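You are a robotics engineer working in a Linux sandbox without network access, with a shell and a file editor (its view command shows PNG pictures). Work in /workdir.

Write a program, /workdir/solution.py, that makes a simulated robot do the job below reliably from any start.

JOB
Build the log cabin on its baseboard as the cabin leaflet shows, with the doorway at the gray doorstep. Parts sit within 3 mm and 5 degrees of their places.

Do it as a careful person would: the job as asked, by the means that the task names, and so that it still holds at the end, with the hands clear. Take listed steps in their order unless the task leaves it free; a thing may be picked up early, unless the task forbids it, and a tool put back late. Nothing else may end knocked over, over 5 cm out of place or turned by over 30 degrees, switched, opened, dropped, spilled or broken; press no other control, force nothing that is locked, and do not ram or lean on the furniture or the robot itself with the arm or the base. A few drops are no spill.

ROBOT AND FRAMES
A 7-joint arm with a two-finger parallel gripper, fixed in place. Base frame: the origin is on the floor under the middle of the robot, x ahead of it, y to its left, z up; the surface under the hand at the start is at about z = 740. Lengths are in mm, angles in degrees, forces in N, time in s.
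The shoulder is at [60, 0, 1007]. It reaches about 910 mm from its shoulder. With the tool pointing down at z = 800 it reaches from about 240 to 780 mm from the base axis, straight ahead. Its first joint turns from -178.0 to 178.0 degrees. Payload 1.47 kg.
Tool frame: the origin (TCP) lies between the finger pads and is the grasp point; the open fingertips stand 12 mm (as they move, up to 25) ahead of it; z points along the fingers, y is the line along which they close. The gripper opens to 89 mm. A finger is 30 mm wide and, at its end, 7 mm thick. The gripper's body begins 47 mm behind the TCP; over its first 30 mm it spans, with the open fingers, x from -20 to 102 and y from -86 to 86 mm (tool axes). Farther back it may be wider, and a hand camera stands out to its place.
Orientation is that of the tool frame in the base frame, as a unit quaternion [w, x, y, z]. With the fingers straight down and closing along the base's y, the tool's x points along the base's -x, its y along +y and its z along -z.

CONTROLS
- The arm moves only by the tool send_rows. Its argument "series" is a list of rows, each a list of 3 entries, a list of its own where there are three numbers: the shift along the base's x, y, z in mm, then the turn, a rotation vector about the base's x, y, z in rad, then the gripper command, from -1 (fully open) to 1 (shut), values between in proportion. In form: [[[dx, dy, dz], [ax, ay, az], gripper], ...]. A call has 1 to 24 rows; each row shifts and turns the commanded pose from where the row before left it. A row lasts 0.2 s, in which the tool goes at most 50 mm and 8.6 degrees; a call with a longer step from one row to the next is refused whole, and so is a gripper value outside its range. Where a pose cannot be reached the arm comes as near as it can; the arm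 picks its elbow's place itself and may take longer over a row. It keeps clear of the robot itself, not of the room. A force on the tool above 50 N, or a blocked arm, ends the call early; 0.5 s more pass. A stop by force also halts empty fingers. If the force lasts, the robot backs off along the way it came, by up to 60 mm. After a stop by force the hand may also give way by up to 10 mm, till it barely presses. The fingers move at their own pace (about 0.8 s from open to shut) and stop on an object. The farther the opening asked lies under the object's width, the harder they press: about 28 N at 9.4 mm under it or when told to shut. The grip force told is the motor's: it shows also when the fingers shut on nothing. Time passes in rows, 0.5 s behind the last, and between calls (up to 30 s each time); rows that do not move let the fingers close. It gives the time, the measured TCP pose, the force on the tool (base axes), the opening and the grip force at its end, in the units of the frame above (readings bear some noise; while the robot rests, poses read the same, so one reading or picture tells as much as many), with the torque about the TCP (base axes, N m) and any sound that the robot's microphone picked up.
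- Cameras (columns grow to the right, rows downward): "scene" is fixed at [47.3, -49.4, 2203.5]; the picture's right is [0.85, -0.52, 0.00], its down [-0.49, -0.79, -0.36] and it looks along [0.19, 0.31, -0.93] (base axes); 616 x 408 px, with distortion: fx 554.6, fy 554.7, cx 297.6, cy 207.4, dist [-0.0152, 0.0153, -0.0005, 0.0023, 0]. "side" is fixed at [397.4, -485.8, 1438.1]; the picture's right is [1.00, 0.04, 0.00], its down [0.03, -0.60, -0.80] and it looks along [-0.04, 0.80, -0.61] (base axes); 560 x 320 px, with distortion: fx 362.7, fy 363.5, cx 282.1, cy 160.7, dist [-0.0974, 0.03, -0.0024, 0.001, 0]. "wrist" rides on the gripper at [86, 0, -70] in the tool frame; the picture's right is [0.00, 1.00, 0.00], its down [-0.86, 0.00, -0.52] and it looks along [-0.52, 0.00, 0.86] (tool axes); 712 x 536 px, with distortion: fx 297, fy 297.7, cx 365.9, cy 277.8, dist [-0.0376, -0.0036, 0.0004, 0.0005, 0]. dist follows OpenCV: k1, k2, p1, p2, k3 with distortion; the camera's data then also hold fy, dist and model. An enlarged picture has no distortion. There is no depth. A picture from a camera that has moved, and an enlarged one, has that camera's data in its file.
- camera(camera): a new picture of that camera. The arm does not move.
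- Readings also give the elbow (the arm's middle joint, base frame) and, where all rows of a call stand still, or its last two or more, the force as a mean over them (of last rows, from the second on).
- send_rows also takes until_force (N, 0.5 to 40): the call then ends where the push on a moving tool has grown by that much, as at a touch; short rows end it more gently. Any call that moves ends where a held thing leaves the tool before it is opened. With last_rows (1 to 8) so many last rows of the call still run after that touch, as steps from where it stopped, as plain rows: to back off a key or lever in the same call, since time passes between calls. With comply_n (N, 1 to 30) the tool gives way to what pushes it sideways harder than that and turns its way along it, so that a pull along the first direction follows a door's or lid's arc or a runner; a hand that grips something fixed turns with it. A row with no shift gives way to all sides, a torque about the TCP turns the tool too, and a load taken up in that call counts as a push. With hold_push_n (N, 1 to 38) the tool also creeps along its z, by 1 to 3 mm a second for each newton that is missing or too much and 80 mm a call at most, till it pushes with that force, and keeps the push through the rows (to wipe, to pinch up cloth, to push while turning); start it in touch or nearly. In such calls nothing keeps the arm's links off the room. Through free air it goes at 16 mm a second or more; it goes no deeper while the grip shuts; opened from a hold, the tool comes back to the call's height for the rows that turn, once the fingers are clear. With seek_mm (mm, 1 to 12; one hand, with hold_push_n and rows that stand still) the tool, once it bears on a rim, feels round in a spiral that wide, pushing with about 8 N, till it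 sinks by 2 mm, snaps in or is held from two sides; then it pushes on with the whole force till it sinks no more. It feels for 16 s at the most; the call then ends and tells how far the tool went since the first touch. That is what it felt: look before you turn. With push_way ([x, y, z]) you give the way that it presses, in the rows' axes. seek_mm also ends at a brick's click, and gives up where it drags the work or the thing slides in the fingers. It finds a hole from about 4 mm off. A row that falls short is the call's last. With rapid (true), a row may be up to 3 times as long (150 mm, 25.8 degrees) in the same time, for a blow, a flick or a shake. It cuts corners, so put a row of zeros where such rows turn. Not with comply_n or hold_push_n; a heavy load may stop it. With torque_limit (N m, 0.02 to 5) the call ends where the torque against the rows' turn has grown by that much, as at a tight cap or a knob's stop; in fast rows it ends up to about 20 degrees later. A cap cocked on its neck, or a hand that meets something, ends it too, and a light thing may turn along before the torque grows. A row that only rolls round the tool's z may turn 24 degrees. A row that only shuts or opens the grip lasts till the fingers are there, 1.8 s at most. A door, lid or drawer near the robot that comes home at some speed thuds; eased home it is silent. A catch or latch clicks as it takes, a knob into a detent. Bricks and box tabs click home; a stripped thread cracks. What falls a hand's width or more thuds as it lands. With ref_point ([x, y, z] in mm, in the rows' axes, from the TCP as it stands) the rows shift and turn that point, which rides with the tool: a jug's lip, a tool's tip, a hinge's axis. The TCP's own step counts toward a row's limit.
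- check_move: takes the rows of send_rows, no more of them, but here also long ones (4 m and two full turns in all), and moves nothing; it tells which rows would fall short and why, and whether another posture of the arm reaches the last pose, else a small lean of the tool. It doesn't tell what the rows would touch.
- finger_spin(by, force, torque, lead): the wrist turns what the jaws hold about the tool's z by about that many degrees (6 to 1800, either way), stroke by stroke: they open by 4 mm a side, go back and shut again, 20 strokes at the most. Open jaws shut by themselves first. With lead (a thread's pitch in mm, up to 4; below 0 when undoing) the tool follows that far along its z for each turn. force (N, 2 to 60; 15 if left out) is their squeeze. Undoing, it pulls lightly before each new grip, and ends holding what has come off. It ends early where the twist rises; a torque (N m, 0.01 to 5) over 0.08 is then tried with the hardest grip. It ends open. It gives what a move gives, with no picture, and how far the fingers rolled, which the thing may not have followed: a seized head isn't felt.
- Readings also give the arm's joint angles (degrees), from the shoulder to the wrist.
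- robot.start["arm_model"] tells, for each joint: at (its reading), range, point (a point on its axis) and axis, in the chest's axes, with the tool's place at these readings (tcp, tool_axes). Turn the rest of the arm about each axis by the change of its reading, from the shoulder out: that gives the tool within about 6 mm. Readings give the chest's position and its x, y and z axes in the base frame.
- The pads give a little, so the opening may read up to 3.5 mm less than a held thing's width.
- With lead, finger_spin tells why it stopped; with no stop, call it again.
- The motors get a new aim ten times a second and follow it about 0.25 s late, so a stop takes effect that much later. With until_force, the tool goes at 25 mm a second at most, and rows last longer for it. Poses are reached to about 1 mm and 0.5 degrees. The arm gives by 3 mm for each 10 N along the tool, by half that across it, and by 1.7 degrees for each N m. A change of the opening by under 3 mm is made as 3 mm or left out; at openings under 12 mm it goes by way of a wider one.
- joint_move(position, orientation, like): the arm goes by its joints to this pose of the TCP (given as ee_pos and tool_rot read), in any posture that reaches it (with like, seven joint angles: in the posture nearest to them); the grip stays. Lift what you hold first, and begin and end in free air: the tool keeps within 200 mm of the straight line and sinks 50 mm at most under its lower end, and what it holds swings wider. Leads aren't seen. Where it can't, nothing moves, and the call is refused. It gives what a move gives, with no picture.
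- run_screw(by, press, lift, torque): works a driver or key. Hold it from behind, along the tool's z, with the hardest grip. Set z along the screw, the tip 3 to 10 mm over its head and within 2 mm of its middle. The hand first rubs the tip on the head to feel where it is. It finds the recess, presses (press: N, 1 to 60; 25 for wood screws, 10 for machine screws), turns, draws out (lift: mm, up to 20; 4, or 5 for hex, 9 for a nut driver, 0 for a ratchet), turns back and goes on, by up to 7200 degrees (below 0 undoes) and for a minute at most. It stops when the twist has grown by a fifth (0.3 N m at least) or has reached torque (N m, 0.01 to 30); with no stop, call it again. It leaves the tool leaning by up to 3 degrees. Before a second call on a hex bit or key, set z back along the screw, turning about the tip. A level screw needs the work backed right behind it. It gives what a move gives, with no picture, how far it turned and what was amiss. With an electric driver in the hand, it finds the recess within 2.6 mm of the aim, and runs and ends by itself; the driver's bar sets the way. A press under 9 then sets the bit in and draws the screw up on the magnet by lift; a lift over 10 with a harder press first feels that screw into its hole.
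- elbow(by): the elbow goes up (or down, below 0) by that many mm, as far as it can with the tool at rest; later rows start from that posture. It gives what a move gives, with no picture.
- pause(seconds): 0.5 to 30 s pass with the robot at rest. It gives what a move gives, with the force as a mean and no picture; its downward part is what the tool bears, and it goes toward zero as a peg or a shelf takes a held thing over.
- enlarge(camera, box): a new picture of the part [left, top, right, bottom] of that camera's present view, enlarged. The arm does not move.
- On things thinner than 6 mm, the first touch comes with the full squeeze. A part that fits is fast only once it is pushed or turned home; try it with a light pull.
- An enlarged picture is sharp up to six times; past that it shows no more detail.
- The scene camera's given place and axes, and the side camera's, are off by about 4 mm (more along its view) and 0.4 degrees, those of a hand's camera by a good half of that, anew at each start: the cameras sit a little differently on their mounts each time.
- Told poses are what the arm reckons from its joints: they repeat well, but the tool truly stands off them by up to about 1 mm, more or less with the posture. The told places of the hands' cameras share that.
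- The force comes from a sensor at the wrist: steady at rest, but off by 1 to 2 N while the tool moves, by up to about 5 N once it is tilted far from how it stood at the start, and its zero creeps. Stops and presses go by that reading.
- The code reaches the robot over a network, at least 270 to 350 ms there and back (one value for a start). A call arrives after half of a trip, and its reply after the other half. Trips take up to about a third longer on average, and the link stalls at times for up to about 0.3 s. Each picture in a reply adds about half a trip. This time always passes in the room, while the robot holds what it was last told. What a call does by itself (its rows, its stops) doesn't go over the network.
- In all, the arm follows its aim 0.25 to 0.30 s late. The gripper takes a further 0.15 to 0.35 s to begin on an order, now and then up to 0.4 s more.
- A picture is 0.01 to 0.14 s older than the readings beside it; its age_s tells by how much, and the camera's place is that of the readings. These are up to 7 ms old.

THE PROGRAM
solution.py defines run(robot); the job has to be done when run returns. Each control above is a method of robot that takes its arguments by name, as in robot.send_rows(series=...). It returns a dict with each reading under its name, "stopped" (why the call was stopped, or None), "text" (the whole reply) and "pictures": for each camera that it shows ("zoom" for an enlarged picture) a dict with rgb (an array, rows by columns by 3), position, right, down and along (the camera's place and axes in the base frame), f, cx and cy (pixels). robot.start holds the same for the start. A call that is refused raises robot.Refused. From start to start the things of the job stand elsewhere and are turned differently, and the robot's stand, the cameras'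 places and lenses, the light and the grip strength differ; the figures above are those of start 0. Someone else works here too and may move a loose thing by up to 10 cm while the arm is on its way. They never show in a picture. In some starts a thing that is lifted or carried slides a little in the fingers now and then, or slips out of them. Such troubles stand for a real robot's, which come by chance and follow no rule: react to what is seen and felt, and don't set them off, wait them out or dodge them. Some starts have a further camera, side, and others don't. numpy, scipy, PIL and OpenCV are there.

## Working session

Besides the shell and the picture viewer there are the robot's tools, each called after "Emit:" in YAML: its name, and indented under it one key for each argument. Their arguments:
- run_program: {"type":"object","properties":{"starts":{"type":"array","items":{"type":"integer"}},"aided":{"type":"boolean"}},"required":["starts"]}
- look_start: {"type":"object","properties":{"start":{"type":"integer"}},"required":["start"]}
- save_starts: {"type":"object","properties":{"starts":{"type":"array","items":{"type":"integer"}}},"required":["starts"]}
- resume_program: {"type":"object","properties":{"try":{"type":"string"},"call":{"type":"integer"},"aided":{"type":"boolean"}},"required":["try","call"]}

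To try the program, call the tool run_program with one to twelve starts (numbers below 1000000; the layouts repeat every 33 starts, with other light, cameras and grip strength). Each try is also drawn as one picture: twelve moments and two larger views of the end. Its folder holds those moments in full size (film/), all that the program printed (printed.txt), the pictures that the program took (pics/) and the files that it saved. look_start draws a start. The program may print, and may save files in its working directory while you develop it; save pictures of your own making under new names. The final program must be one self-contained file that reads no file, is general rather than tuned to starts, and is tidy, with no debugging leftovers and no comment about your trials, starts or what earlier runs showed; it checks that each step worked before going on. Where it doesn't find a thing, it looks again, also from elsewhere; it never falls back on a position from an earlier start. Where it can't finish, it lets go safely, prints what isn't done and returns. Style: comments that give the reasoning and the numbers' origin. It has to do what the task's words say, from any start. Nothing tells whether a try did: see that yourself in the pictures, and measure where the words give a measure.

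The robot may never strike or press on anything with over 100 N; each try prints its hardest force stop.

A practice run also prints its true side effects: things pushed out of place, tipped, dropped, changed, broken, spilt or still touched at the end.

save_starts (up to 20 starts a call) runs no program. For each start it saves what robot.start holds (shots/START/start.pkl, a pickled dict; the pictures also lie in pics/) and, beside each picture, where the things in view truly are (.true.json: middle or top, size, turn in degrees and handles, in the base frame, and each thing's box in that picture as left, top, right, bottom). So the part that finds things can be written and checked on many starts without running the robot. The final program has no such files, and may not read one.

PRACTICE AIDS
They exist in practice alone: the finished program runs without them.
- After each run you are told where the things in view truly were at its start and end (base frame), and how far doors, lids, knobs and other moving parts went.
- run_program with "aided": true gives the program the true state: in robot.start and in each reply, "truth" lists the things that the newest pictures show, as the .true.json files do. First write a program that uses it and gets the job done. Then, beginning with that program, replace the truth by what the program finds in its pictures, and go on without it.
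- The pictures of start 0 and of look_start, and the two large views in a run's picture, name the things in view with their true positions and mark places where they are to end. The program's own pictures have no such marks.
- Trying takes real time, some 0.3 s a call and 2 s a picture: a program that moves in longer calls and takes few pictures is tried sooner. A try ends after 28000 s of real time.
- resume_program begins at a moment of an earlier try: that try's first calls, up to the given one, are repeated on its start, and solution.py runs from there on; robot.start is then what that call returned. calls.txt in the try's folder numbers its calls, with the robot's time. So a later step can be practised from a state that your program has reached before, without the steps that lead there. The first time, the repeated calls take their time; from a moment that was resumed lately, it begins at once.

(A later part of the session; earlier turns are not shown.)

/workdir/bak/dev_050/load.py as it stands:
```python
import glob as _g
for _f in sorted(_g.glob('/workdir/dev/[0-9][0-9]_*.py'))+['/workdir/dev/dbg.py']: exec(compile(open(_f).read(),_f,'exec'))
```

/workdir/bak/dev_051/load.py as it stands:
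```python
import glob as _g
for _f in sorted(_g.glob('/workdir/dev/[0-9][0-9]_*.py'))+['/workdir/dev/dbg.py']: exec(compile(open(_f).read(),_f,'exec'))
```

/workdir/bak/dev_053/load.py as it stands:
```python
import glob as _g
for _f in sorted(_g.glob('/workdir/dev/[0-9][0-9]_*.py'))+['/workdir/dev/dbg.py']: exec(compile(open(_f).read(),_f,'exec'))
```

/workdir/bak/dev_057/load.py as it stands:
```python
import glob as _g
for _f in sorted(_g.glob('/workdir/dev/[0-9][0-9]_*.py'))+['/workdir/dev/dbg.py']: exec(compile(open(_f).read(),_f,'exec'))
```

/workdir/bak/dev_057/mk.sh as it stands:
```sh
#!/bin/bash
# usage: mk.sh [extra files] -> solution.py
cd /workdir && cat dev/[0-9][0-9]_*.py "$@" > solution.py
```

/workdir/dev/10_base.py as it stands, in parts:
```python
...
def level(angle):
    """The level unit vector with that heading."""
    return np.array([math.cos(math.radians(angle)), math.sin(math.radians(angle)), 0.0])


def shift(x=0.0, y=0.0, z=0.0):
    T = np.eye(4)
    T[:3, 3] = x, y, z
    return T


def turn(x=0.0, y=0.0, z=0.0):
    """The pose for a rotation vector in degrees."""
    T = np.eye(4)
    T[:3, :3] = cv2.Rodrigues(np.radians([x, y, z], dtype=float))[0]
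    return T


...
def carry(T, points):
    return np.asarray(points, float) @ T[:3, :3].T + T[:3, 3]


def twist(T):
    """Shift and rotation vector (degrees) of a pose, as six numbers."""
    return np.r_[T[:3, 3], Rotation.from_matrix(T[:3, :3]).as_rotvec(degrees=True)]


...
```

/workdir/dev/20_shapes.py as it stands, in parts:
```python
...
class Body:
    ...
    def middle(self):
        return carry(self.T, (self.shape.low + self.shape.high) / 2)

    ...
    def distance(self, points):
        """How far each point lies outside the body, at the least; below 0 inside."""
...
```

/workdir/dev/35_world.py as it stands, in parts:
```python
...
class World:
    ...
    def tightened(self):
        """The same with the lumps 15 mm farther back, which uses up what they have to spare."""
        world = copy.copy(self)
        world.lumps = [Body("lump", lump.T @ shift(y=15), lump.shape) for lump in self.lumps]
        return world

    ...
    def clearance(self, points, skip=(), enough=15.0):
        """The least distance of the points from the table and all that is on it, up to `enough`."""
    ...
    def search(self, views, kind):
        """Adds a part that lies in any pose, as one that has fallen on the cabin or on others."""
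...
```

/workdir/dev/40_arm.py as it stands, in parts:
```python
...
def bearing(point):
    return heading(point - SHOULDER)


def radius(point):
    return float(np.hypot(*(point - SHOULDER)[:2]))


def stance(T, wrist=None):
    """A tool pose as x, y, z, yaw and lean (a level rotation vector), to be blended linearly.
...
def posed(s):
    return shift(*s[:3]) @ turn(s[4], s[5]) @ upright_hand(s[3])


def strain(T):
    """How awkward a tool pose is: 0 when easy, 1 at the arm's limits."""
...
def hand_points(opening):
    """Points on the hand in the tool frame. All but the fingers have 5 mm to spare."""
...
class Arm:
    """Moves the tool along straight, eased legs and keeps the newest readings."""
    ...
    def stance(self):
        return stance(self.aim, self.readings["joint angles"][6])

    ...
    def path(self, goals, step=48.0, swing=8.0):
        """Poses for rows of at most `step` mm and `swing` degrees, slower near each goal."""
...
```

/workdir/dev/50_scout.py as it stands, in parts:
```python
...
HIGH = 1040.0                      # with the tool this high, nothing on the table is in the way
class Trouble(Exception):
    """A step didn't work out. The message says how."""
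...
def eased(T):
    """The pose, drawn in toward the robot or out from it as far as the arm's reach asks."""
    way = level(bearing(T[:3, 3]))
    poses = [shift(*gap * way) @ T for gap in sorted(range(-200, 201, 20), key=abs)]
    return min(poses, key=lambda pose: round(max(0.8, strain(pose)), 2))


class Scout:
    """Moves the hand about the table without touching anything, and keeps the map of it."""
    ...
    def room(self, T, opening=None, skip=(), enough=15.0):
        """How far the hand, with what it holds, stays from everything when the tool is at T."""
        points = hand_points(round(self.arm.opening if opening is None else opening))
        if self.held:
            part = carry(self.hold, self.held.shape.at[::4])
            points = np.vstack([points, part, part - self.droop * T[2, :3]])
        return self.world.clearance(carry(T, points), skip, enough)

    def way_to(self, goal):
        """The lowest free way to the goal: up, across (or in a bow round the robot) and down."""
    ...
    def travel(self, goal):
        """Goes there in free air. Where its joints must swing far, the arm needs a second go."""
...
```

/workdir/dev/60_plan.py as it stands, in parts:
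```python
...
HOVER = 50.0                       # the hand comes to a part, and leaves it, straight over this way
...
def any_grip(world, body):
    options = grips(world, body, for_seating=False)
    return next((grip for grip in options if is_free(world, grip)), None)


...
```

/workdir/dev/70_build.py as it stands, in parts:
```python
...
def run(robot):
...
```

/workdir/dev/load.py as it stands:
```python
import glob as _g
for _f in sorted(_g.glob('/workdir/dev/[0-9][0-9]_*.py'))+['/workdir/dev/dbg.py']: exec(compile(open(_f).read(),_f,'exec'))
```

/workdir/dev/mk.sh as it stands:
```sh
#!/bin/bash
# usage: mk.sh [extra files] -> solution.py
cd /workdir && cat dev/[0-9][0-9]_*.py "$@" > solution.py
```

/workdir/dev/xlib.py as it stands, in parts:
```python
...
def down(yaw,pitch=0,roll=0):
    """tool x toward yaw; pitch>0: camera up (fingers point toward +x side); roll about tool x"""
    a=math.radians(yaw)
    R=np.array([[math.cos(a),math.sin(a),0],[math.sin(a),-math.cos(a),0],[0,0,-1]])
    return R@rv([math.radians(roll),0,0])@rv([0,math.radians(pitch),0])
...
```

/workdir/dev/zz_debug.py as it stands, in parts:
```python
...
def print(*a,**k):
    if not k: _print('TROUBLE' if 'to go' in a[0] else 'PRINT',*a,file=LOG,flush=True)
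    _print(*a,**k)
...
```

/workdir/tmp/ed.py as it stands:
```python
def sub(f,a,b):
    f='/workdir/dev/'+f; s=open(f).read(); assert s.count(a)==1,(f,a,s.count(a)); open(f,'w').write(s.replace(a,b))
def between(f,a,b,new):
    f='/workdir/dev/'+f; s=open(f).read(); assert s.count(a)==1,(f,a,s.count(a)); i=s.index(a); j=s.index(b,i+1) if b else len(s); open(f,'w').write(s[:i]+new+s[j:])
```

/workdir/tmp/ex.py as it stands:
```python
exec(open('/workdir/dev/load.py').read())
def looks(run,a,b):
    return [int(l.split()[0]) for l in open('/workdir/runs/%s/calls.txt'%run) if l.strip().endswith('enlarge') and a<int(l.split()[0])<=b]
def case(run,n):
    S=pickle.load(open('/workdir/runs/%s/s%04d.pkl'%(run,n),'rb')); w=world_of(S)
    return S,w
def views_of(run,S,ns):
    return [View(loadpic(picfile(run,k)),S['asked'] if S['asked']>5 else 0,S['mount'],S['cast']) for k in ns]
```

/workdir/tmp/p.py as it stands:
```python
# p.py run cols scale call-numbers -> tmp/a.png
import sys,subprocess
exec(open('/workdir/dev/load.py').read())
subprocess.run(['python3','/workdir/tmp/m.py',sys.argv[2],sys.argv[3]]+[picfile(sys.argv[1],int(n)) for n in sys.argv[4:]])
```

```bash
cd /workdir; f=runs/057_start142/log.txt; awk '/== lower back/{f=1} f' $f | grep -v "^ee_pos\|^tool_rot" | head -64 | cut -c1-210
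```

```text
625 == lower back roof slat off 0.27 [-0.5  0.5 -0.2  1.3 -0.1 -0.2] m 0.79 t 1070
625 fetch lower front roof slat
633  examine slat [ 368.4 -168.1  760.7] yaw 95.4 pitch -0.0 roll -0.0 m 0.58
642  pick slat [ 367.8 -167.9  760.7] yaw 95.4 pitch -0.0 roll -0.0 m 0.78 hold [-12.   0.  23.] lean 0 open 44.6 -> 32.8
   ! 643 send_rows stopped in row 16: the held thing left the tool; the commanded pose is now the measured one [0.9, -1.3, 0.0]
   SLIP at [420.7  33.5 904.2] t 1101.7 since grip 7.4 opening 0.0
TROUBLE With 3 parts to go: stopped in row 16: the held thing left the tool; the commanded pose is now the measured one.
644  stock: missing {'slat': 1} surplus {}
   unwind 648 [5.5, 29.8, -80.8, 84.4, 29.4, 90.2, -19.5] [-52.6, 10.6, -1.6, 85.2, 0.2, 84.2, 0.0] clock: 1112.7
682  stock done: missing {} surplus {} []
682 fetch lower front roof slat
689 == lower back roof slat off 0.30 [-0.4  0.4 -0.7  1.2 -0.  -0.2] m 0.77 t 1179
689 fetch lower front roof slat
696  examine slat [433.5 -42.2 749.8] yaw 5.4 pitch -0.0 roll -19.5 m 0.74
704  drag [433.5 -42.2 786.3] [333.5 -41.1 786.3] 
704 fetch lower front roof slat
710  examine slat [433.5 -42.1 749.6] yaw 5.4 pitch 0.0 roll -19.5 m 0.74
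   short: from [433.5 -42.4 778.    5.7   0.1   0. ] [3.3, 4.5, -9.4, 148.6, 1.8, 26.9, -13.2] 
   to [333.5 -41.3 778.    5.7   0.1   0. ] strain 0.44 
   at [331.6 -42.4 773.5   5.6   0.   -0.2] [0.1, -11.9, -10.3, 168.6, -5.2, 23.0, -10.8] [2.4, 0.2, 4.1]
724  drag [433.5 -42.1 786.2] [333.5 -41.1 786.2] 
724 fetch lower front roof slat
731  examine slat [428.  -41.9 748.9] yaw 6.5 pitch -0.1 roll -16.9 m 0.75
740  shove [540.3 -29.  775.9] [432.  -41.4 775.9]
740 fetch lower front roof slat
747  examine slat [409.5 -37.4 743.7] yaw 5.8 pitch -0.0 roll -0.0 m 0.73
757  drag [409.5 -37.4 774.9] [329.9 -45.5 774.9] 
757 fetch lower front roof slat
764  examine slat [389.5 -37.7 743.7] yaw 5.9 pitch -0.0 roll 0.0 m 0.39
773  shove [510.3 -29.3 767.9] [441.7 -36.4 767.9]
773 fetch lower front roof slat
780  examine slat [363.1 -40.3 743.7] yaw 5.7 pitch -0.0 roll 0.0 m 0.43
788  shove [483.5 -28.2 767.9] [444.7 -32.1 767.9]
788 fetch lower front roof slat
794  examine slat [325.9 -43.9 743.7] yaw 5.8 pitch -0.0 roll -180.0 m 0.62
804  pick slat [327.2 -43.  743.7] yaw 5.9 pitch -0.0 roll -180.0 m 0.64 hold [-89.5   0.    3. ] lean 15 open 44.6 -> 32.8
811  put slat [ 412.9 -318.9  752.2] yaw -0.3 pitch -0.1 roll -179.8 m 0.64
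811 fetch lower front roof slat
817  examine slat [ 422.2 -164.7  760.7] yaw 96.0 pitch -0.0 roll -0.0 m 0.58
826  pick slat [ 422.2 -164.6  760.7] yaw 95.9 pitch -0.0 roll -0.0 m 0.75 hold [-12.   0.  23.] lean 0 open 44.6 -> 32.8
830  line_up dhold [-0.64, 0.52, -0.01, -0.01, -0.27, 0.07] m 0.74 dbase [0.12, -0.22, 0.11] m 0.70
   h -0.3 False
843 == lower front roof slat off 0.29 [-0.4  0.   0.   1.4 -0.4 -0.3] m 0.76 t 1484
843 fetch upper back roof slat
849  examine slat [ 479.1 -160.2  760.6] yaw 95.6 pitch -0.0 roll -0.0 m 0.56
858  pick slat [ 478.6 -160.1  760.6] yaw 95.8 pitch -0.0 roll -0.0 m 0.75 hold [-12.   0.  23.] lean 0 open 44.6 -> 32.8
861  line_up dhold [0.46, 0.51, -0.31, -0.01, 0.53, 0.21] m 0.77 dbase [-0.19, 0.27, -0.15] m 0.54
   h 1.1 False
TROUBLE With 2 parts to go: the upper back roof slat isn't to be seen in its seat.
874 fetch upper back roof slat
886  examine AGAIN slat [612.3 154.  743.7] yaw 90.4 pitch 0.0 roll -0.0 m 0.66
886  examine slat [612.3 154.  743.7] yaw 90.4 pitch 0.0 roll -0.0 m 0.66
   short: from [621.1 154.1 788.5  90.1  -0.   12. ] [-9.9, 47.6, 33.3, 83.9, -22.3, 67.7, -62.5] 
   to [622.   34.1 788.5  90.1  -0.   12. ] strain 0.00 
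   at [617.   35.4 770.5  90.1  -0.1  11.9] [-20.9, 44.5, 30.9, 91.3, -22.8, 63.3, -72.6] [1.1, 4.6, 5.1]
   short: from [617.   35.4 770.5  90.1  -0.1  11.9] [-20.9, 44.5, 30.9, 91.3, -22.8, 63.3, -72.6] 
   to [620.1  35.4 785.2  90.1  -0.1  11.9] strain 0.00 
   at [619.4  32.2 782.8  90.1  -0.1  12.1] [-21.1, 43.7, 31.1, 90.4, -22.2, 65.0, -73.1] [1.1, 1.9, 1.0]
905  drag [617.3 154.  774.4] [618.2  34.  774.4] 
905 fetch upper back roof slat
917  examine AGAIN slat [611.7  71.5 743.7] yaw 90.0 pitch 0.0 roll 180.0 m 0.54
917  examine slat [611.7  71.5 743.7] yaw 90.0 pitch 0.0 roll 180.0 m 0.54
926  drag [616.7 121.5 774.4] [616.7 111.5 774.4] 
926 fetch upper back roof slat
```

```bash
cd /workdir; grep -H "roof slat isn't to be seen in its seat" runs/0[345]*_start*/printed.txt | cut -c1-130; f=runs/057_start141/log.txt; sed -n 112,192p $f | grep -v "^ee_pos\|^tool_rot" | cut -c1-230
```

```text
runs/034_start32/printed.txt:With 3 parts to go: the lower front roof slat isn't to be seen in its seat.
runs/034_start32/printed.txt:With 3 parts to go: the lower front roof slat isn't to be seen in its seat.
runs/034_start32/printed.txt:With 3 parts to go: the lower front roof slat isn't to be seen in its seat.
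runs/034_start32/printed.txt:With 3 parts to go: the lower front roof slat isn't to be seen in its seat.
runs/034_start32/printed.txt:With 3 parts to go: the lower front roof slat isn't to be seen in its seat.
runs/034_start7/printed.txt:With 2 parts to go: the upper back roof slat isn't to be seen in its seat.
runs/034_start8/printed.txt:With 1 parts to go: the upper front roof slat isn't to be seen in its seat.
runs/044_start80/printed.txt:With 4 parts to go: the lower back roof slat isn't to be seen in its seat.
runs/053_start122/printed.txt:With 1 parts to go: the upper front roof slat isn't to be seen in its seat.
runs/057_start141/printed.txt:With 2 parts to go: the lower back roof slat isn't to be seen in its seat.
runs/057_start141/printed.txt:With 3 parts to go: the lower front roof slat isn't to be seen in its seat.
runs/057_start142/printed.txt:With 2 parts to go: the upper back roof slat isn't to be seen in its seat.
runs/057_start142/printed.txt:With 2 parts to go: the lower back roof slat isn't to be seen in its seat.
runs/057_start142/printed.txt:With 3 parts to go: the lower front roof slat isn't to be seen in its seat.
671  pick slat [ 365.8 -163.8  760.8] yaw 92.6 pitch 0.0 roll -0.0 m 0.69 hold [-12.   0.  23.] lean 0 open 52.6 -> 32.6
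675  line_up dhold [-0.33, 0.02, -0.05, -0.0, -0.01, 0.14] m 0.71 dbase [0.17, 0.12, 0.12] m 0.62
   h 0.0 False
687 == lower front roof slat off 0.28 [ 0.6 -0.2  0.2  1.4 -0.1 -0.1] m 0.76 t 1276
687 fetch upper back roof slat
695  examine slat [ 422.5 -160.6  760.8] yaw 92.9 pitch -0.0 roll -0.0 m 0.54
705  pick slat [ 423.  -160.7  760.8] yaw 92.6 pitch -0.0 roll -0.0 m 0.68 hold [-12.   0.  23.] lean 0 open 52.6 -> 32.6
   ! 706 send_rows stopped in row 10: the held thing left the tool; the commanded pose is now the measured one [0.0, -0.3, -0.4]
   SLIP at [526.2  41.4 957.2] t 1310.3 since grip 6.3 opening 0.0
TROUBLE With 2 parts to go: stopped in row 10: the held thing left the tool; the commanded pose is now the measured one.
707  stock: missing {'slat': 1} surplus {}
742  stock done: missing {} surplus {} []
742 fetch upper back roof slat
749 == lower back roof slat off 0.29 [ 0.3  0.8 -0.1  1.4 -0.1 -0.1] m 0.72 t 1380
756 == lower front roof slat off 0.27 [ 0.  -0.3  0.1  1.3 -0.  -0.2] m 0.73 t 1390
756 fetch upper back roof slat
763  examine slat [471.6 -24.4 751.5] yaw -1.3 pitch 1.3 roll 21.2 m 0.62
771  shove [350.5 -21.7 775.3] [404.4 -22.9 775.3]
771 fetch upper back roof slat
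777  examine slat [510.8 -27.6 754.8] yaw -1.4 pitch 1.2 roll 53.8 m 0.57
TROUBLE With 2 parts to go: the roof slat isn't where it was seen.
   short: from [638.5 -35.7 821.2  -0.4   4.1  28.7] [-12.4, 62.0, 18.6, 46.8, -12.2, 101.7, 2.0] 
   to [652.8 -37.8 847.5  -0.4   4.1  28.7] strain 1.22 
   at [649.9 -38.3 845.1  -0.4   4.1  28.5] [-7.7, 71.6, 15.1, 24.0, -10.8, 113.8, -0.5] [-0.4, -0.5, -0.4]
   short: from [649.9 -38.3 845.1  -0.4   4.1  28.5] [-7.7, 71.6, 15.1, 24.0, -10.8, 113.8, -0.5] 
   to [664.2 -40.4 871.4  -0.4   4.1  28.5] strain 1.50 
   at [650.1 -38.1 846.3  -0.4   4.1  28.3] [-7.1, 73.5, 14.9, 20.1, -10.9, 115.5, -0.8] [-0.2, -0.5, -0.5]
   short: from [650.1 -38.1 846.3  -0.4   4.1  28.3] [-7.1, 73.5, 14.9, 20.1, -10.9, 115.5, -0.8] 
   to [664.3 -40.2 872.6  -0.4   4.1  28.3] strain 1.49 
   at [650.2 -38.5 849.5  -0.4   4.1  28.3] [-7.4, 71.1, 13.5, 24.0, -9.4, 113.9, -0.9] [-0.2, -0.3, -0.9]
785  stock: missing {} surplus {}
   unwind 798 [-68.4, -19.4, 117.6, 84.6, 17.1, 86.2, -11.5] [58.8, 10.7, 2.4, 85.3, -0.5, 84.2, 0.2] clock: 1470.2
821  stock done: missing {} surplus {} ['slat [629.2 -16.5 756.3] yaw -87.9 pitch -3.3 roll -1.4 m 0.40']
821 fetch upper back roof slat
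827  examine slat [628.8   3.4 752. ] yaw -89.0 pitch -0.7 roll -165.0 m 0.37
TROUBLE With 2 parts to go: stopped in row 5: the force on the tool changed by as much as was asked; the commanded pose now lies on the row's line, as far along as the tool got.
835  stock: missing {} surplus {}
905  stock done: missing {'slat': 1} surplus {} []
905 fetch upper back roof slat
911  examine slat [ 481.  -158.8  760.8] yaw 93.8 pitch -0.0 roll -0.0 m 0.53
920  pick slat [ 481.1 -158.8  760.8] yaw 94.1 pitch -0.0 roll -0.0 m 0.67 hold [-12.   0.  23.] lean 0 open 52.6 -> 32.6
923  line_up dhold [0.0, 0.0, 0.0, 0.0, 0.0, 0.0] m 0.67 dbase [0.0, 0.0, -0.0] m 0.06
TROUBLE With 2 parts to go: the baseboard isn't where it was seen.
968  put slat [432.6 298.8 752.6] yaw -0.3 pitch -0.0 roll -0.0 m 0.67
968  stock: missing {'slat': 1} surplus {}
   unwind 1029 [-30.5, 24.8, 73.4, 84.4, -23.5, 88.3, 16.4] [25.7, 10.5, 0.3, 85.4, 0.0, 84.1, 0.0] clock: 1901.3
1038  stock done: missing {'slat': 1} surplus {} []
1038 fetch upper back roof slat
TROUBLE With 2 parts to go: the lower back roof slat isn't to be seen in its seat.
1045  stock: missing {'slat': 1} surplus {}
   unwind 1059 [3.5, 31.1, 81.5, 83.9, -30.6, 91.0, 20.7] [61.1, 10.9, 1.6, 84.9, -0.1, 84.4, 0.0] clock: 1966.2
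1117  stock done: missing {'slat': 2} surplus {} []
1117 fetch lower back roof slat
TROUBLE With 3 parts to go: the lower front roof slat isn't to be seen in its seat.
1125  stock: missing {'slat': 2} surplus {}
   short: from [ 234.4  137.  1045.8    0.7   -3.5  -21.7] [-64.5, -114.3, 20.1, 146.4, 48.6, 125.6, -34.3] 
   to [ 234.2  367.  1045.9    0.8   -3.5  -21.7] strain 0.60 
   at [ 234.2  165.5 1045.4    0.5   -3.6  -21.7] [-63.7, -115.5, 21.3, 143.4, 51.8, 127.8, -29.7] [-0.2, -0.2, -0.3]
   short: from [ 234.2  165.5 1045.4    0.5   -3.6  -21.7] [-63.7, -115.5, 21.3, 143.4, 51.8, 127.8, -29.7] 
   to [ 234.2  367.  1045.9    0.8   -3.5  -21.7] strain 0.42 
   at [ 234.2  165.3 1045.5    0.4   -3.6  -21.7] [-63.7, -115.5, 21.2, 143.5, 51.8, 127.8, -29.7] [-0.2, -0.4, -0.1]
   short: from [ 234.2  165.3 1045.5    0.4   -3.6  -21.7] [-63.7, -115.5, 21.2, 143.5, 51.8, 127.8, -29.7] 
   to [ 234.2  367.  1045.9    0.8   -3.5  -21.7] strain 0.42 
   at [ 234.2  165.3 1045.5    0.5   -3.5  -21.7] [-63.7, -115.5, 21.2, 143.5, 51.8, 127.8, -29.7] [-0.3, -0.3, -0.1]
   unwind 1140 [-87.8, -71.4, 59.2, 79.4, 74.8, 122.5, -40.6] [41.8, 10.5, 1.9, 85.5, -0.2, 83.9, 0.2] clock: 2147.3
1195  stock done: missing {'slat': 3} surplus {} []
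1195 fetch lower back roof slat
TROUBLE With 4 parts to go: the left gable of course 7 isn't to be seen in its seat.
1203  stock: missing {'slat': 3} surplus {}
1271  stock done: missing {'slat': 3} surplus {} ['gable [545.8 -20.6 776.7] yaw 13.4 pitch -2.9 roll 76.2 m 0.66']
1271 fetch left gable of course 7
TROUBLE With 5 parts to go: the right gable of course 7 isn't to be seen in its seat.
1278  stock: missing {'slat': 3} surplus {}
```

```bash
cd /workdir; awk '$1>=755 && $1<=925 && /enlarge/ {printf "%s ",$1}' runs/057_start141/calls.txt; echo; python3 - <<'E'
import subprocess
L=[int(l.split()[0]) for l in open('/workdir/runs/057_start141/calls.txt') if l.strip().endswith('enlarge')]
pick=lambda n:min(L,key=lambda k:abs(k-n))
ns=[pick(n) for n in (763,774,777,783,824,827,832,890,922)]
print(ns)
subprocess.run(['python3','tmp/p.py','057_start141','3','0.55']+[str(n) for n in ns])
E
```

```text
756 759 763 774 777 781 788 791 794 801 804 807 810 814 817 821 824 827 831 839 843 846 850 854 858 861 864 867 871 874 877 881 885 889 892 895 899 902 905 908 911 915 923 
[763, 774, 777, 781, 824, 827, 831, 889, 923]
```

View /workdir/tmp/a.png

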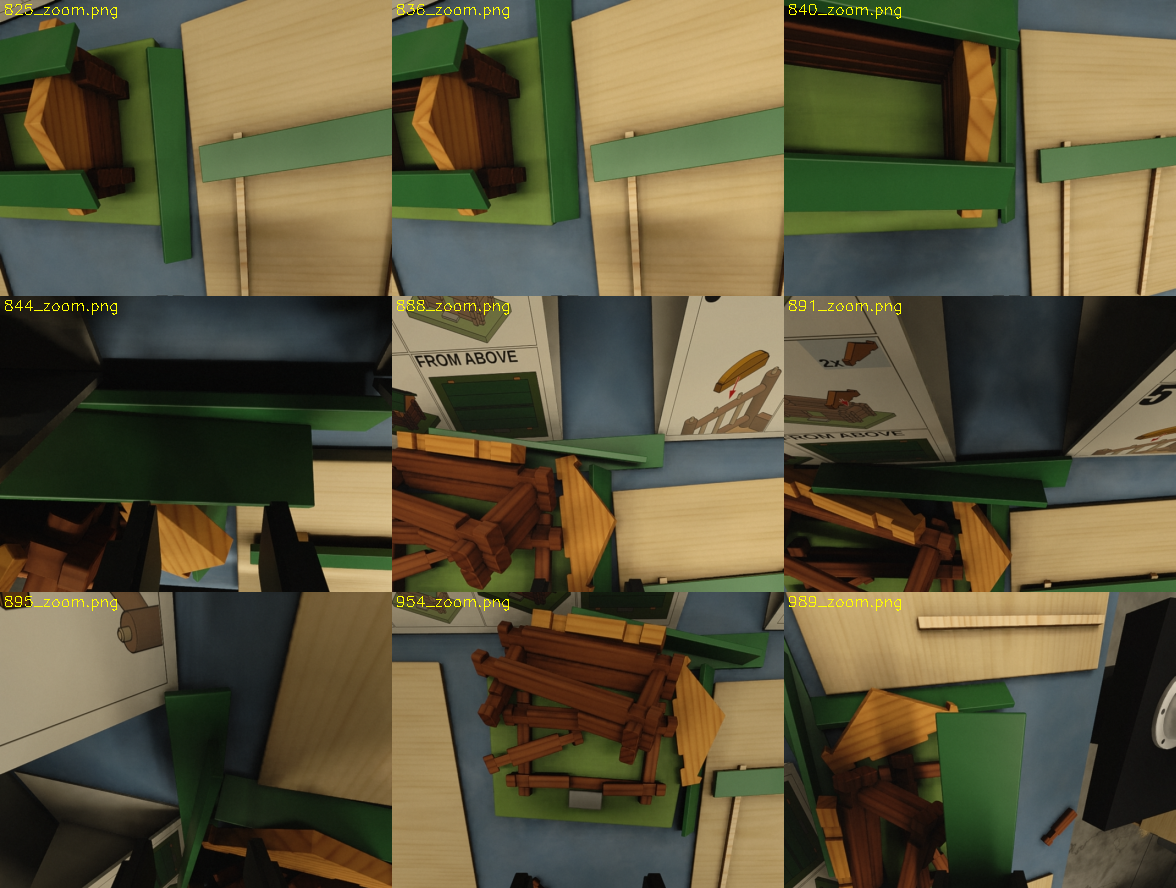

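```bash
cd /workdir; sed -n 776,786p runs/057_start141/calls.txt; cat > tmp/t4.py <<'E'
exec(open('/workdir/tmp/ex.py').read())
run='057_start141'
S,w=case(run,771)
va,vb=views_of(run,S,[777,781])
print(stance(va.tool),stance(vb.tool))
b=min([x for x in w.loose if x.kind=='slat'],key=lambda x:x.middle[2])
b.T=shift(510.8,-27.6,754.8)@turn(z=-1.4)@turn(y=-1.2)@turn(x=53.8); b.match=.57
g=any_grip(w,b) or any_grip(w.tightened(),b); print('grip',g and (stance(g.T),g.opening,stance(g.T@shift(z=-HOVER))))
sc=Scout.__new__(Scout); sc.world=w; sc.held=None; sc.droop=0
a=sc.arm=Arm.__new__(Arm); a.aim=va.tool; a.readings={'opening':45,'joint angles':[0]*7}
print('room',sc.room(va.tool),sc.room(vb.tool))
way=sc.way_to(vb.tool)
for T in way: print('  way',stance(T).round(1))
for T in a.path(way): print(stance(T).round(0),round(strain(T),2),round(sc.room(T,enough=40),1), round(min(p.distance(carry(T,hand_points(45))).min() for p in w.placed),1))
E
python3 tmp/t4.py; ls runs/057_start141 | grep -v "^[sko]0\|^[sko][0-9]"
```

```text
776 1429.1 s pause
777 1429.5 s enlarge
778 1433.1 s send_rows
779 1436.4 s send_rows
780 1437.8 s pause
781 1438.2 s enlarge
782 1439.9 s pause
783 1442.6 s send_rows
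784 1444.0 s send_rows
785 1445.3 s send_rows
786 1449.1 s send_rows
[402.63  45.84 943.46   0.17 -19.67 -10.9 ] [638.16 -36.18 820.99  -0.43   4.13  28.6 ]
grip (array([614.6 , -32.07, 777.6 ,  -0.34,   4.14,  28.73]), np.float64(34.00000000000001), array([638.62, -35.53, 821.32,  -0.34,   4.14,  28.73]))
room 15.0 -4.334939706420727
  way [402.6  45.8 943.5   0.2 -19.7 -10.9]
  way [618.2 -34.9 846.   -0.4   4.1  28.6]
  way [638.2 -36.2 821.   -0.4   4.1  28.6]
[403.  46. 943.   0. -20. -11.] 0.0 40.0 40.4
[415.  41. 938.   0. -18.  -9.] 0.0 33.9 33.9
[447.  29. 923.   0. -15.  -3.] 0.0 25.2 25.2
[479.  17. 909.  -0. -11.   3.] 0.0 15.1 15.1
[510.   5. 895.  -0.  -8.   9.] 0.0 -2.8 -2.8
[542.  -6. 880.  -0.  -4.  15.] 0.0 -1.7 -2.4
[574. -18. 866.  -0.  -1.  20.] 0.0 -2.5 -2.5
[606. -30. 852.  -0.   3.  26.] 0.12 12.4 13.0
[618. -35. 846.  -0.   4.  29.] 0.55 15.2 20.7
[628. -36. 833.  -0.   4.  29.] 0.71 6.0 29.6
[638. -36. 821.  -0.   4.  29.] 0.87 -4.3 39.5
calls.txt
film
film.png
log.txt
pics
printed.txt
solution.py
```

```bash
cd /workdir; grep -n "self.room(" dev/[0-9]*.py | cut -c1-150; cat > tmp/e1.py <<'E'
exec(open('/workdir/tmp/ed.py').read())
between('50_scout.py','''    def room(self, T,''','''    def travel(self, goal):''','''    def room(self, T, enough=15.0, world=None):
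        """How far the hand, with what it holds, stays from everything when the tool is at T."""
        points = hand_points(round(self.arm.opening))
        if self.held:
            part = carry(self.hold, self.held.shape.at[::4])
            points = np.vstack([points, part, part - self.droop * T[2, :3]])
        return (world or self.world).clearance(carry(T, points), (), enough)

    def way_to(self, goal):
        """The lowest free way to the goal: up, across (or in a bow round the robot) and down."""
        start, world = self.arm.aim, self.world
        if world is None:
            return shift(z=max(0.0, HIGH - start[2, 3])) @ start, goal
        if min(self.room(start), self.room(goal)) < 1:
            world = world.tightened()
        ends = [(T, self.room(T, world=world) - 2) for T in (start, goal)]
        ease = max(0.97, strain(start), strain(goal)) + 0.02

        def is_clear(T, margin):
            # Fast rows cut corners, so the hand keeps its margin. Only straight over the way's ends
            # may it be as near to things as it is at these.
            for end, room in ends:
                aside = np.r_[(T - end)[:2, 3], twist(inv(end) @ T)[3:]]
                margin = min(margin, room + 0.3 * np.linalg.norm(aside))
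            return self.room(T, world=world) > margin

        middle = posed((self.arm.stance + stance(goal)) / 2)
        wide = shift(*(450 - radius(middle[:3, 3])) * level(bearing(middle[:3, 3]))) @ middle
        ways = [[goal]]
        for height in np.arange(min(start[2, 3], goal[2, 3]), HIGH + 100, 25.0):
            a, b, c, d = (eased(shift(z=max(0.0, height - T[2, 3])) @ T)
                          for T in (start, middle, wide, goal))
            ways += [[a, d, goal], [a, b, d, goal], [a, c, d, goal]]
        for margin, way in itertools.product((13.0, 7.0, 2.5), ways):
            poses = self.arm.path(way, step=15.0, swing=6.0)
            if all(strain(T) < ease for T in poses) and all(is_clear(T, margin) for T in poses):
                return way
        raise Trouble("there is no free way for the hand")

''')
E
python3 tmp/e1.py; dev/mk.sh dev/zz_debug.py; python3 tmp/t4.py; grep -n "\.room(" dev/zz_debug.py
```

```text
dev/50_scout.py:63:        wished = min(self.room(start), self.room(goal)) - 2
dev/50_scout.py:74:            if all(strain(T) < ease for T in poses) and all(self.room(T) > margin for T in poses):
dev/50_scout.py:126:            if self.room(T, enough=25.0) >= 25.0 if self.world else T[2, 3] >= HIGH:
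dev/70_build.py:130:            if self.room(arm.pose, enough=20.0) < 20:
[402.63  45.84 943.46   0.17 -19.67 -10.9 ] [638.16 -36.18 820.99  -0.43   4.13  28.6 ]
grip (array([614.6 , -32.07, 777.6 ,  -0.34,   4.14,  28.73]), np.float64(34.00000000000001), array([638.62, -35.53, 821.32,  -0.34,   4.14,  28.73]))
room 15.0 -4.334939706420727
  way [402.6  45.8 943.5   0.2 -19.7 -10.9]
  way [618.2 -34.9 896.   -0.4   4.1  28.6]
  way [638.2 -36.2 821.   -0.4   4.1  28.6]
[403.  46. 943.   0. -20. -11.] 0.0 40.0 40.4
[415.  41. 941.   0. -18.  -9.] 0.0 36.8 36.8
[447.  29. 934.   0. -15.  -3.] 0.0 31.3 31.3
[479.  17. 927.  -0. -11.   3.] 0.0 25.6 25.6
[510.   5. 920.  -0.  -8.   9.] 0.0 19.8 19.8
[542.  -6. 913.  -0.  -4.  15.] 0.0 23.4 20.9
[574. -18. 906.  -0.  -1.  20.] 0.0 25.0 25.5
[606. -30. 899.  -0.   3.  26.] 0.31 17.5 25.0
[618. -35. 896.  -0.   4.  29.] 0.73 15.5 25.2
[623. -35. 879.  -0.   4.  29.] 0.75 15.1 25.2
[634. -36. 838.  -0.   4.  29.] 0.82 3.3 35.1
[638. -36. 821.  -0.   4.  29.] 0.87 -4.3 39.5
```

```bash
cd /workdir; f=runs/057_start142/log.txt; awk '/^926 fetch/{f=1} f' $f | grep -v "^ee_pos\|^tool_rot" | head -16 | cut -c1-200; echo ----147; f=runs/057_start147/log.txt; awk '/== lower back/{f=1} f' $f | grep -v "^ee_pos\|^tool_rot\|unwind" | head -44 | cut -c1-220
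```

```text
926 fetch upper back roof slat
933  examine slat [611.3  62.2 743.7] yaw 90.2 pitch -0.0 roll 180.0 m 0.69
TROUBLE With 2 parts to go: stopped in row 7: the force on the tool changed by as much as was asked; the commanded pose now lies on the row's line, as far along as the tool got.
943  stock: missing {} surplus {}
   unwind 956 [-70.4, -18.1, 120.7, 84.8, 15.8, 86.0, -10.5] [59.2, 10.3, 2.1, 85.9, -0.4, 83.6, 0.4] clock: 1689.5
979  stock done: missing {} surplus {} []
979 fetch upper back roof slat
986  examine slat [611.4  62.2 743.7] yaw -89.8 pitch 0.0 roll 0.0 m 0.70
   short: from [618.   -8.4 770.8 -89.8  -0.3  12.1] [20.7, 43.2, -27.0, 91.7, 20.1, 62.3, 76.5] 
   to [621.2  -8.3 785.5 -89.8  -0.3  12.1] strain 0.00 
   at [619.4 -10.6 782.4 -89.7  -0.   11.8] [20.6, 42.3, -27.3, 91.1, 19.5, 63.7, 76.7] [0.8, -0.2, 0.1]
1001  drag [616.3 112.2 774.4] [616.7  -7.8 774.4] 
1001 fetch upper back roof slat
1007  examine slat [610.8  18.8 743.7] yaw -89.2 pitch 0.0 roll 0.0 m 0.36
1017  drag [611.5 -31.2 774.9] [ 612.9 -131.2  774.9] 
1017 fetch upper back roof slat
----147
1257 == lower back roof slat off 0.57 [ 1.6  0.5  0.2  1.5 -0.1 -0.4] m 0.69 t 2350
1265  shove [308.8 590.5 868.4] [313.9 584.8 868.4]
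1272 == lower back roof slat off 0.32 [ 0.8 -0.4 -0.3  1.3 -0.1 -0.4] m 0.68 t 2377
1272 fetch lower front roof slat
1278  examine slat [497.8 175.8 760.4] yaw 134.2 pitch 0.0 roll -0.0 m 0.50
1287  pick slat [497.4 175.8 760.4] yaw 133.9 pitch 0.0 roll -0.0 m 0.66 hold [-12.   0.  23.] lean 0 open 52.6 -> 32.8
   ! 1289 send_rows stopped in row 1: the held thing left the tool; the commanded pose is now the measured one [-0.1, 0.6, 0.1]
   SLIP at [306.6 439.5 936.1] t 2410.2 since grip 10.2 opening 0.0
TROUBLE With 3 parts to go: stopped in row 1: the held thing left the tool; the commanded pose is now the measured one.
1290  stock: missing {'slat': 1} surplus {}
1365  stock done: missing {'slat': 1} surplus {} []
1365 fetch lower front roof slat
1372 == lower back roof slat off 0.30 [ 0.7  0.3  0.   1.5 -0.1 -0.3] m 0.69 t 2553
1372 fetch lower front roof slat
1378  examine slat [539.9 219.8 760.4] yaw 137.1 pitch 0.0 roll -0.0 m 0.52
1387  pick slat [539.1 220.  760.4] yaw 136.8 pitch 0.0 roll -0.0 m 0.68 hold [-12.   0.  23.] lean 0 open 52.6 -> 32.8
1391  line_up dhold [0.05, 0.17, -0.35, -0.01, 0.48, -0.18] m 0.72 dbase [-0.46, 0.02, 0.15] m 0.56
   h -1.8 False
1403 == lower front roof slat off 0.85 [-2.5  0.6  0.2  1.5 -0.1 -0.3] m 0.75 t 2612
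1411  shove [239.5 530.7 868.2] [245.1 524.4 868.2]
1417 == lower front roof slat off 0.36 [-0.9  0.6  0.2  1.6 -0.1 -0.3] m 0.75 t 2637
1417 fetch upper back roof slat
1424  examine slat [578.  260.9 760.4] yaw 137.0 pitch 0.0 roll -0.0 m 0.53
1434  pick slat [577.9 261.  760.4] yaw 136.8 pitch 0.0 roll -0.0 m 0.72 hold [-12.   0.  23.] lean 0 open 52.6 -> 32.8
1437  line_up dhold [1.27, 0.21, -0.21, -0.01, 0.3, 0.01] m 0.72 dbase [-0.65, -0.33, -0.02] m 0.76
   h -0.4 False
1449 == upper back roof slat off 0.66 [ 1.4 -1.   0.9  2.1 -0.2 -0.3] m 0.64 t 2696
1449 fetch upper front roof slat
TROUBLE With 1 parts to go: no roof slat is to be seen.
1450  stock: missing {'slat': 1} surplus {}
1523  stock done: missing {} surplus {} ['slat [395.1 523.8 753.7] yaw -49.1 pitch 0.7 roll 126.0 m 0.46']
1523 fetch upper front roof slat
1535  examine AGAIN slat [417.1 517.  758.4] yaw -48.8 pitch -0.5 roll 77.6 m 0.59
1535  examine slat [417.1 517.  758.4] yaw -48.8 pitch -0.5 roll 77.6 m 0.59
TROUBLE With 1 parts to go: the roof slat can't be gripped.
1536  stock: missing {} surplus {}
1602  stock done: missing {} surplus {} ['slat [390.7 524.4 750. ] yaw 131.4 pitch -0.4 roll 38.2 m 0.62']
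1602 fetch upper front roof slat
1608  examine slat [397.8 521.3 756.6] yaw 130.0 pitch 4.4 roll -14.6 m 0.48
1618  pick slat [320.8 439.  848.4] yaw -48.9 pitch -0.1 roll 31.7 m 0.69 hold [-12.   0.  23.] lean 32 open 44.6 -> 32.8
1625  put slat [482.8 239.  760. ] yaw -135.0 pitch -0.2 roll -0.3 m 0.69
1625 fetch lower front roof slat
TROUBLE With 2 parts to go: the roof slat isn't where it was seen.
1641  stock: missing {'slat': 1} surplus {}
```

```bash
cd /workdir; cat > tmp/slip.py <<'E'
import glob,re,collections,numpy as np
picks=collections.Counter(); slips=collections.Counter(); slid=collections.Counter(); T=collections.defaultdict(list); nruns=0; per=[]
for f in glob.glob('/workdir/runs/0[45]*_start*/log.txt'):
    L=open(f).read().splitlines()
    if not any('SLIP' in l for l in L): 
        per.append(0); continue
    kind=None; n=0
    for l in L:
        m=re.search(r' examine (?:AGAIN )?(\w+) ',l)
        if m: kind=m[1]
        if re.search(r'^\d+  pick ',l): picks[kind]+=1
        m=re.search(r'SLIP at \[(.*)\] t (\S+) since grip (\S+)',l)
        if m: slips[kind]+=1; T[kind].append(float(m[3])); n+=1
        if 'has slid' in l: slid[kind]+=1
    per.append(n)
print(picks,slips,slid,collections.Counter(per),sep='\n')
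for k in T: print(k,np.sort(T[k]).round(0))
E
python3 tmp/slip.py; echo ----138; f=runs/057_start138/log.txt; awk '/== upper back/{f=1} f' $f | grep -v "^ee_pos\|^tool_rot\|unwind\|stock: " | head -34 | cut -c1-200
```

```text
Counter({'end': 200, 'door': 187, 'slat': 148, 'long': 144, 'gable': 77})
Counter({'slat': 38, 'door': 15, 'long': 13, 'end': 12, 'gable': 2})
Counter({'gable': 5, 'long': 2, 'slat': 1, 'door': 1})
Counter({0: 62, 2: 11, 1: 9, 5: 5, 3: 4, 4: 3})
slat [ 3.  3.  3.  3.  3.  3.  4.  4.  4.  5.  6.  6.  6.  6.  6.  6.  6.  6.
  6.  7.  7.  7.  7.  7.  7.  8.  8.  9.  9. 10. 10. 12. 12. 12. 13. 14.
 15. 21.]
long [3. 3. 3. 3. 3. 4. 4. 6. 6. 6. 6. 7. 7.]
door [ 3.  3.  3.  3.  5.  5.  5.  6.  6.  6.  6.  6.  6.  7. 63.]
end [ 3.  4.  5.  5.  5.  5.  6.  6.  6.  6.  6. 55.]
gable [ 6. 40.]
----138
1133 == upper back roof slat off 0.60 [-1.2 -0.7  1.1  1.7  0.1 -0.1] m 0.77 t 1894
1133 fetch upper front roof slat
1139  examine slat [641.4 192.7 760.1] yaw 132.1 pitch -0.0 roll -0.0 m 0.67
1148  pick slat [641.1 193.4 760.1] yaw 132.0 pitch -0.0 roll -0.0 m 0.77 hold [-12.   0.  23.] lean 0 open 44.6 -> 32.9
   ! 1149 send_rows stopped in row 17: the held thing left the tool; the commanded pose is now the measured one [-0.2, 1.2, -0.4]
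   SLIP at [518.8 293.6 925.7] t 1922.9 since grip 7.6 opening 0.0
TROUBLE With 1 parts to go: stopped in row 17: the held thing left the tool; the commanded pose is now the measured one.
1186  stock done: missing {} surplus {} []
1186 fetch upper front roof slat
1192 == lower back roof slat off 0.60 [-0.9 -1.2  1.   0.1  0.1  0. ] m 0.75 t 1985
1198 == lower front roof slat off 0.27 [ 0.6  0.5  0.   1.3 -0.1  0. ] m 0.73 t 1994
1204 == upper back roof slat off 0.54 [-1.4  0.7  0.5  1.1 -0.  -0. ] m 0.55 t 2002
1204 fetch upper front roof slat
1211  examine slat [536.7 260.  748.7] yaw 43.0 pitch -0.4 roll -18.0 m 0.71
TROUBLE With 1 parts to go: stopped in row 8: the force on the tool changed by as much as was asked; the commanded pose now lies on the row's line, as far along as the tool got.
1251  stock done: missing {} surplus {} []
1251 fetch upper front roof slat
1258  examine slat [536.3 260.1 748.8] yaw 42.8 pitch -0.3 roll -18.0 m 0.71
TROUBLE With 1 parts to go: stopped in row 8: the force on the tool changed by as much as was asked; the commanded pose now lies on the row's line, as far along as the tool got.
1298  stock done: missing {} surplus {} []
1298 fetch upper front roof slat
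1304  examine slat [536.1 260.2 748.5] yaw 42.2 pitch -0.1 roll -18.8 m 0.70
TROUBLE With 1 parts to go: stopped in row 8: the force on the tool changed by as much as was asked; the commanded pose now lies on the row's line, as far along as the tool got.
1348  stock done: missing {} surplus {} []
1348 fetch upper front roof slat
1354  examine slat [536.3 260.  748.8] yaw 42.1 pitch -0.1 roll -18.8 m 0.70
TROUBLE With 1 parts to go: stopped in row 8: the force on the tool changed by as much as was asked; the commanded pose now lies on the row's line, as far along as the tool got.
1393  stock done: missing {} surplus {} []
1393 fetch upper front roof slat
1399  examine slat [536.2 260.2 748.5] yaw 42.1 pitch -0.1 roll -18.7 m 0.70
1407  shove [625.5 329.9 773.5] [515.  229.9 773.5]
1407 fetch upper front roof slat
1415  examine slat [535.3 259.4 749.4] yaw 42.3 pitch -0.4 roll -18.8 m 0.66
TROUBLE With 1 parts to go: stopped in row 8: the force on the tool changed by as much as was asked; the commanded pose now lies on the row's line, as far along as the tool got.
```

```bash
cd /workdir; cat > tmp/slide.py <<'E'
import glob,re,collections,numpy as np
out=collections.defaultdict(list); n=collections.Counter()
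for f in glob.glob('/workdir/runs/0[345]*_start*/log.txt'):
    L=open(f).read().splitlines()
    prone=any('SLIP' in l for l in L); kind=None
    for i,l in enumerate(L):
        m=re.search(r' examine (?:AGAIN )?(\w+) ',l)
        if m: kind=m[1]
        m=re.search(r'line_up dhold \[(.*?)\] m (\S+)',l)
        if m and ' pick ' in L[i-1]:
            v=np.array(eval(m[1])); n[kind,prone]+=1
            if abs(v[2])>1.0 or abs(v[4])>1.5 or float(m[2])<0.45: out[kind,prone].append((round(v[0],1),round(v[2],1),round(v[4],1),float(m[2])))
print(n)
for k in sorted(out): print(k,len(out[k]),' '.join('%s/%s/%s/%s'%x for x in out[k][:30]))
E
python3 tmp/slide.py; grep -n "def tip_ahead" -A6 dev/*.py | head -12; sed -n '/def a_line/,/^wrap_method/p' dev/zz_debug.py | head -20
```

```text
Counter({('end', False): 421, ('slat', False): 350, ('long', False): 293, ('door', False): 284, ('end', True): 232, ('long', True): 156, ('door', True): 155, ('slat', True): 149, ('gable', False): 143, ('gable', True): 89})
('door', False) 12 -0.3/-1.1/0.6/0.65 1.6/-1.1/0.8/0.64 -0.6/-1.0/0.5/0.65 0.7/0.5/-2.0/0.66 0.6/0.9/-2.4/0.66 1.3/3.0/-3.1/0.6 0.4/-1.0/0.6/0.63 1.0/1.2/-2.5/0.65 0.7/-1.0/0.7/0.66 0.5/0.5/-2.0/0.62 1.8/-1.5/0.3/0.59 0.5/-0.4/1.5/0.66
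('door', True) 21 0.4/0.1/-2.0/0.61 1.9/1.2/-2.2/0.71 0.3/-1.0/0.6/0.67 0.7/-1.0/1.8/0.64 1.2/1.1/-1.6/0.66 -0.1/1.1/-2.0/0.69 2.2/1.5/-3.1/0.67 1.4/0.8/-2.5/0.69 0.9/0.6/-2.4/0.66 0.7/1.3/-2.9/0.7 0.7/0.4/-1.6/0.71 2.0/-1.0/2.5/0.69 0.8/0.9/-2.4/0.67 0.6/-1.0/0.7/0.65 0.8/-0.5/1.7/0.69 1.0/1.5/-3.4/0.68 -0.0/-1.1/0.4/0.62 0.1/-0.5/2.2/0.69 1.2/-1.2/0.7/0.68 0.8/-1.3/1.3/0.65 -0.1/0.7/-1.9/0.65
('end', False) 4 -0.4/-0.6/-1.6/0.73 -0.8/0.1/-2.0/0.73 -1.2/0.9/-2.2/0.76 0.4/1.2/-0.4/0.63
('end', True) 11 0.0/1.3/-0.3/0.65 0.8/1.1/-0.6/0.6 0.2/1.1/-0.2/0.64 0.7/1.1/-0.3/0.61 0.5/1.6/-0.6/0.66 0.1/1.2/-0.2/0.66 -0.8/-0.1/-1.6/0.73 -0.5/0.3/0.4/0.42 0.5/1.1/-0.2/0.62 0.5/1.4/-0.4/0.67 -0.2/1.4/-0.6/0.69
('gable', False) 4 -0.0/-0.0/2.8/0.6 1.2/0.5/-0.8/0.34 -5.3/0.2/7.2/0.63 -5.8/0.6/8.2/0.57
('gable', True) 3 1.8/0.6/-1.0/0.35 -5.1/6.6/-8.3/0.43 2.0/0.4/-0.9/0.36
('long', False) 24 -0.8/-1.1/-0.3/0.71 0.1/-1.1/0.3/0.68 -0.6/2.2/-3.2/0.66 -0.4/-1.1/0.2/0.72 0.8/-1.3/0.4/0.71 0.4/-1.0/0.6/0.69 0.0/-1.2/0.0/0.72 -0.1/-1.1/0.5/0.58 1.1/-0.8/2.1/0.52 -0.2/-1.0/-0.0/0.7 -0.4/0.0/1.5/0.75 -0.3/-1.1/-0.1/0.7 1.3/-1.0/0.8/0.57 1.5/-1.7/-0.2/0.6 -0.4/-1.2/-0.2/0.74 1.2/1.9/-3.6/0.68 -1.1/-0.5/1.7/0.73 0.4/-1.3/0.7/0.69 0.3/-1.0/-0.2/0.7 0.4/-1.1/-0.0/0.67 0.3/-1.0/0.4/0.66 1.6/-2.5/6.3/0.5 1.5/-2.4/0.3/0.62 0.2/-1.0/0.1/0.66
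('long', True) 12 -0.9/-1.1/-0.4/0.7 0.3/-1.0/0.3/0.65 0.1/-1.0/0.2/0.65 1.9/-2.8/5.2/0.5 -0.7/-1.0/-0.2/0.7 0.1/-1.0/0.1/0.69 0.8/-1.0/-0.1/0.75 0.5/-1.0/0.1/0.7 -1.3/-1.7/0.0/0.76 0.3/2.9/-4.3/0.7 0.3/-1.4/1.2/0.71 -0.5/0.2/-3.4/0.68
dev/30_vision.py:40:def tip_ahead(opening):
dev/30_vision.py-41-    """The fingertips' lead over the TCP: on 55 mm links they swing from 12 (open) to 25 mm."""
dev/30_vision.py-42-    return math.sqrt(55.0 ** 2 - (opening / 2 - 9.0) ** 2) - 30.0
dev/30_vision.py-43-
dev/30_vision.py-44-
dev/30_vision.py-45-class View:
dev/30_vision.py-46-    """A picture without distortion, and the camera that took it."""
```

```bash
cd /workdir; cat > tmp/slide.py <<'E'
import glob,re,collections,numpy as np
out=collections.defaultdict(list); H=collections.defaultdict(list)
for f in glob.glob('/workdir/runs/0[45]*_start*/log.txt'):
    L=open(f).read().splitlines()
    prone=any('SLIP' in l for l in L); kind=None
    for i,l in enumerate(L):
        m=re.search(r' examine (?:AGAIN )?(\w+) ',l)
        if m: kind=m[1]
        m=re.search(r'line_up dhold \[(.*?)\] m (\S+)',l)
        if m and ' pick ' in L[i-1]:
            v=np.array(eval(m[1])); out[kind,prone].append(v[2])
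            h=re.search(r'^   h (\S+) (\w+)',L[i+1]) if i+1<len(L) else None
            if h: H[kind,prone].append(float(h[1]))
np.set_printoptions(linewidth=200)
bins=np.arange(-1.5,2.6,0.25); print(bins)
for k in sorted(out): print(k,np.histogram(out[k],bins)[0])
bins=np.arange(-3,6,0.5); print(bins)
for k in sorted(H): print(k,np.histogram(H[k],bins)[0])
E
python3 tmp/slide.py; python3 tmp/p.py 057_start138 3 0.55 $(awk '$1>=1205 && $1<=1225 && /enlarge/ {printf "%s ",$1}' runs/057_start138/calls.txt | cut -d' ' -f1-3) ; cp tmp/a.png tmp/b.png;  python3 tmp/p.py 057_start142 3 0.55 $(awk '$1>=859 && $1<=876 && /enlarge/ {printf "%s ",$1}' runs/057_start142/calls.txt | cut -d' ' -f1-3); python3 -c "
from PIL import Image
a,b=Image.open('/workdir/tmp/b.png'),Image.open('/workdir/tmp/a.png');c=Image.new('RGB',(max(a.width,b.width),a.height+b.height));c.paste(a,(0,0));c.paste(b,(0,a.height));c.save('/workdir/tmp/a.png')"; sed -n 1211,1219p runs/057_start138/calls.txt
```

```text
[-1.5  -1.25 -1.   -0.75 -0.5  -0.25  0.    0.25  0.5   0.75  1.    1.25  1.5   1.75  2.    2.25  2.5 ]
('door', False) [ 1  5 23 41 65 45 21  4  1  2  1  0  0  0  0  0]
('door', True) [ 1  3  8 34 33 20 13  3  2  2  1  1  1  0  0  0]
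('end', False) [  0   0   7  35 102 112  42   8   3   2   1   0   0   0   0   0]
('end', True) [ 0  0  2 23 57 60 23  6  3  2  4  3  0  0  0  0]
('gable', False) [ 0  0  8 28 40 20  9  1  2  1  0  0  0  0  0  0]
('gable', True) [ 0  0  2 18 23 16 10  2  1  0  0  0  0  0  0  0]
('long', False) [ 1 11 34 54 70 22 12  4  1  1  0  0  0  1  1  0]
('long', True) [ 1  6 15 30 34 21  6  7  0  2  0  0  0  0  0  0]
('slat', False) [  0   0   0   2  56 173  33   0   0   0   0   0   0   0   0   0]
('slat', True) [ 0  0  0  1 20 74 21  0  0  0  0  0  0  0  0  0]
[-3.  -2.5 -2.  -1.5 -1.  -0.5  0.   0.5  1.   1.5  2.   2.5  3.   3.5  4.   4.5  5.   5.5]
('door', False) [ 0  0  0  0  0 12 82 79  3  0  0  0  0  0  0 11  8]
('door', True) [ 0  0  0  1  0  5 54 34  6  2  1  1  1  0  1  4  5]
('end', False) [  0   0   0   0   5  73 192  26   2   1   0   1   0   0   2   2   1]
('end', True) [  0   0   0   0   3  35 103  21   5   3   2   3   0   0   1   2   1]
('gable', False) [ 0  0  0  0  0 21 64 12  0  0  0  0  0  0  1  4  2]
('gable', True) [ 0  0  0  0  1  8 35 11  0  0  0  0  0  1  0  3  6]
('long', False) [ 0  0  0  0  2 28 78 58 14  6  7  3  3  0  2  6  2]
('long', True) [ 0  0  0  0  1 12 34 36  8  8  6  3  1  5  2  3  2]
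('slat', False) [ 0  0  0  1 27 57 83 64 24  7  1  0  0  0  0  0  0]
('slat', True) [ 0  0  1  1 19 24 44 12  5  2  0  0  0  0  0  0  0]
1211 2011.4 s enlarge
1212 2019.3 s send_rows
1213 2022.5 s send_rows
1214 2023.7 s send_rows
1215 2026.4 s send_rows
1216 2027.7 s pause
1217 2030.1 s send_rows
1218 2032.6 s send_rows
1219 2036.5 s send_rows
```

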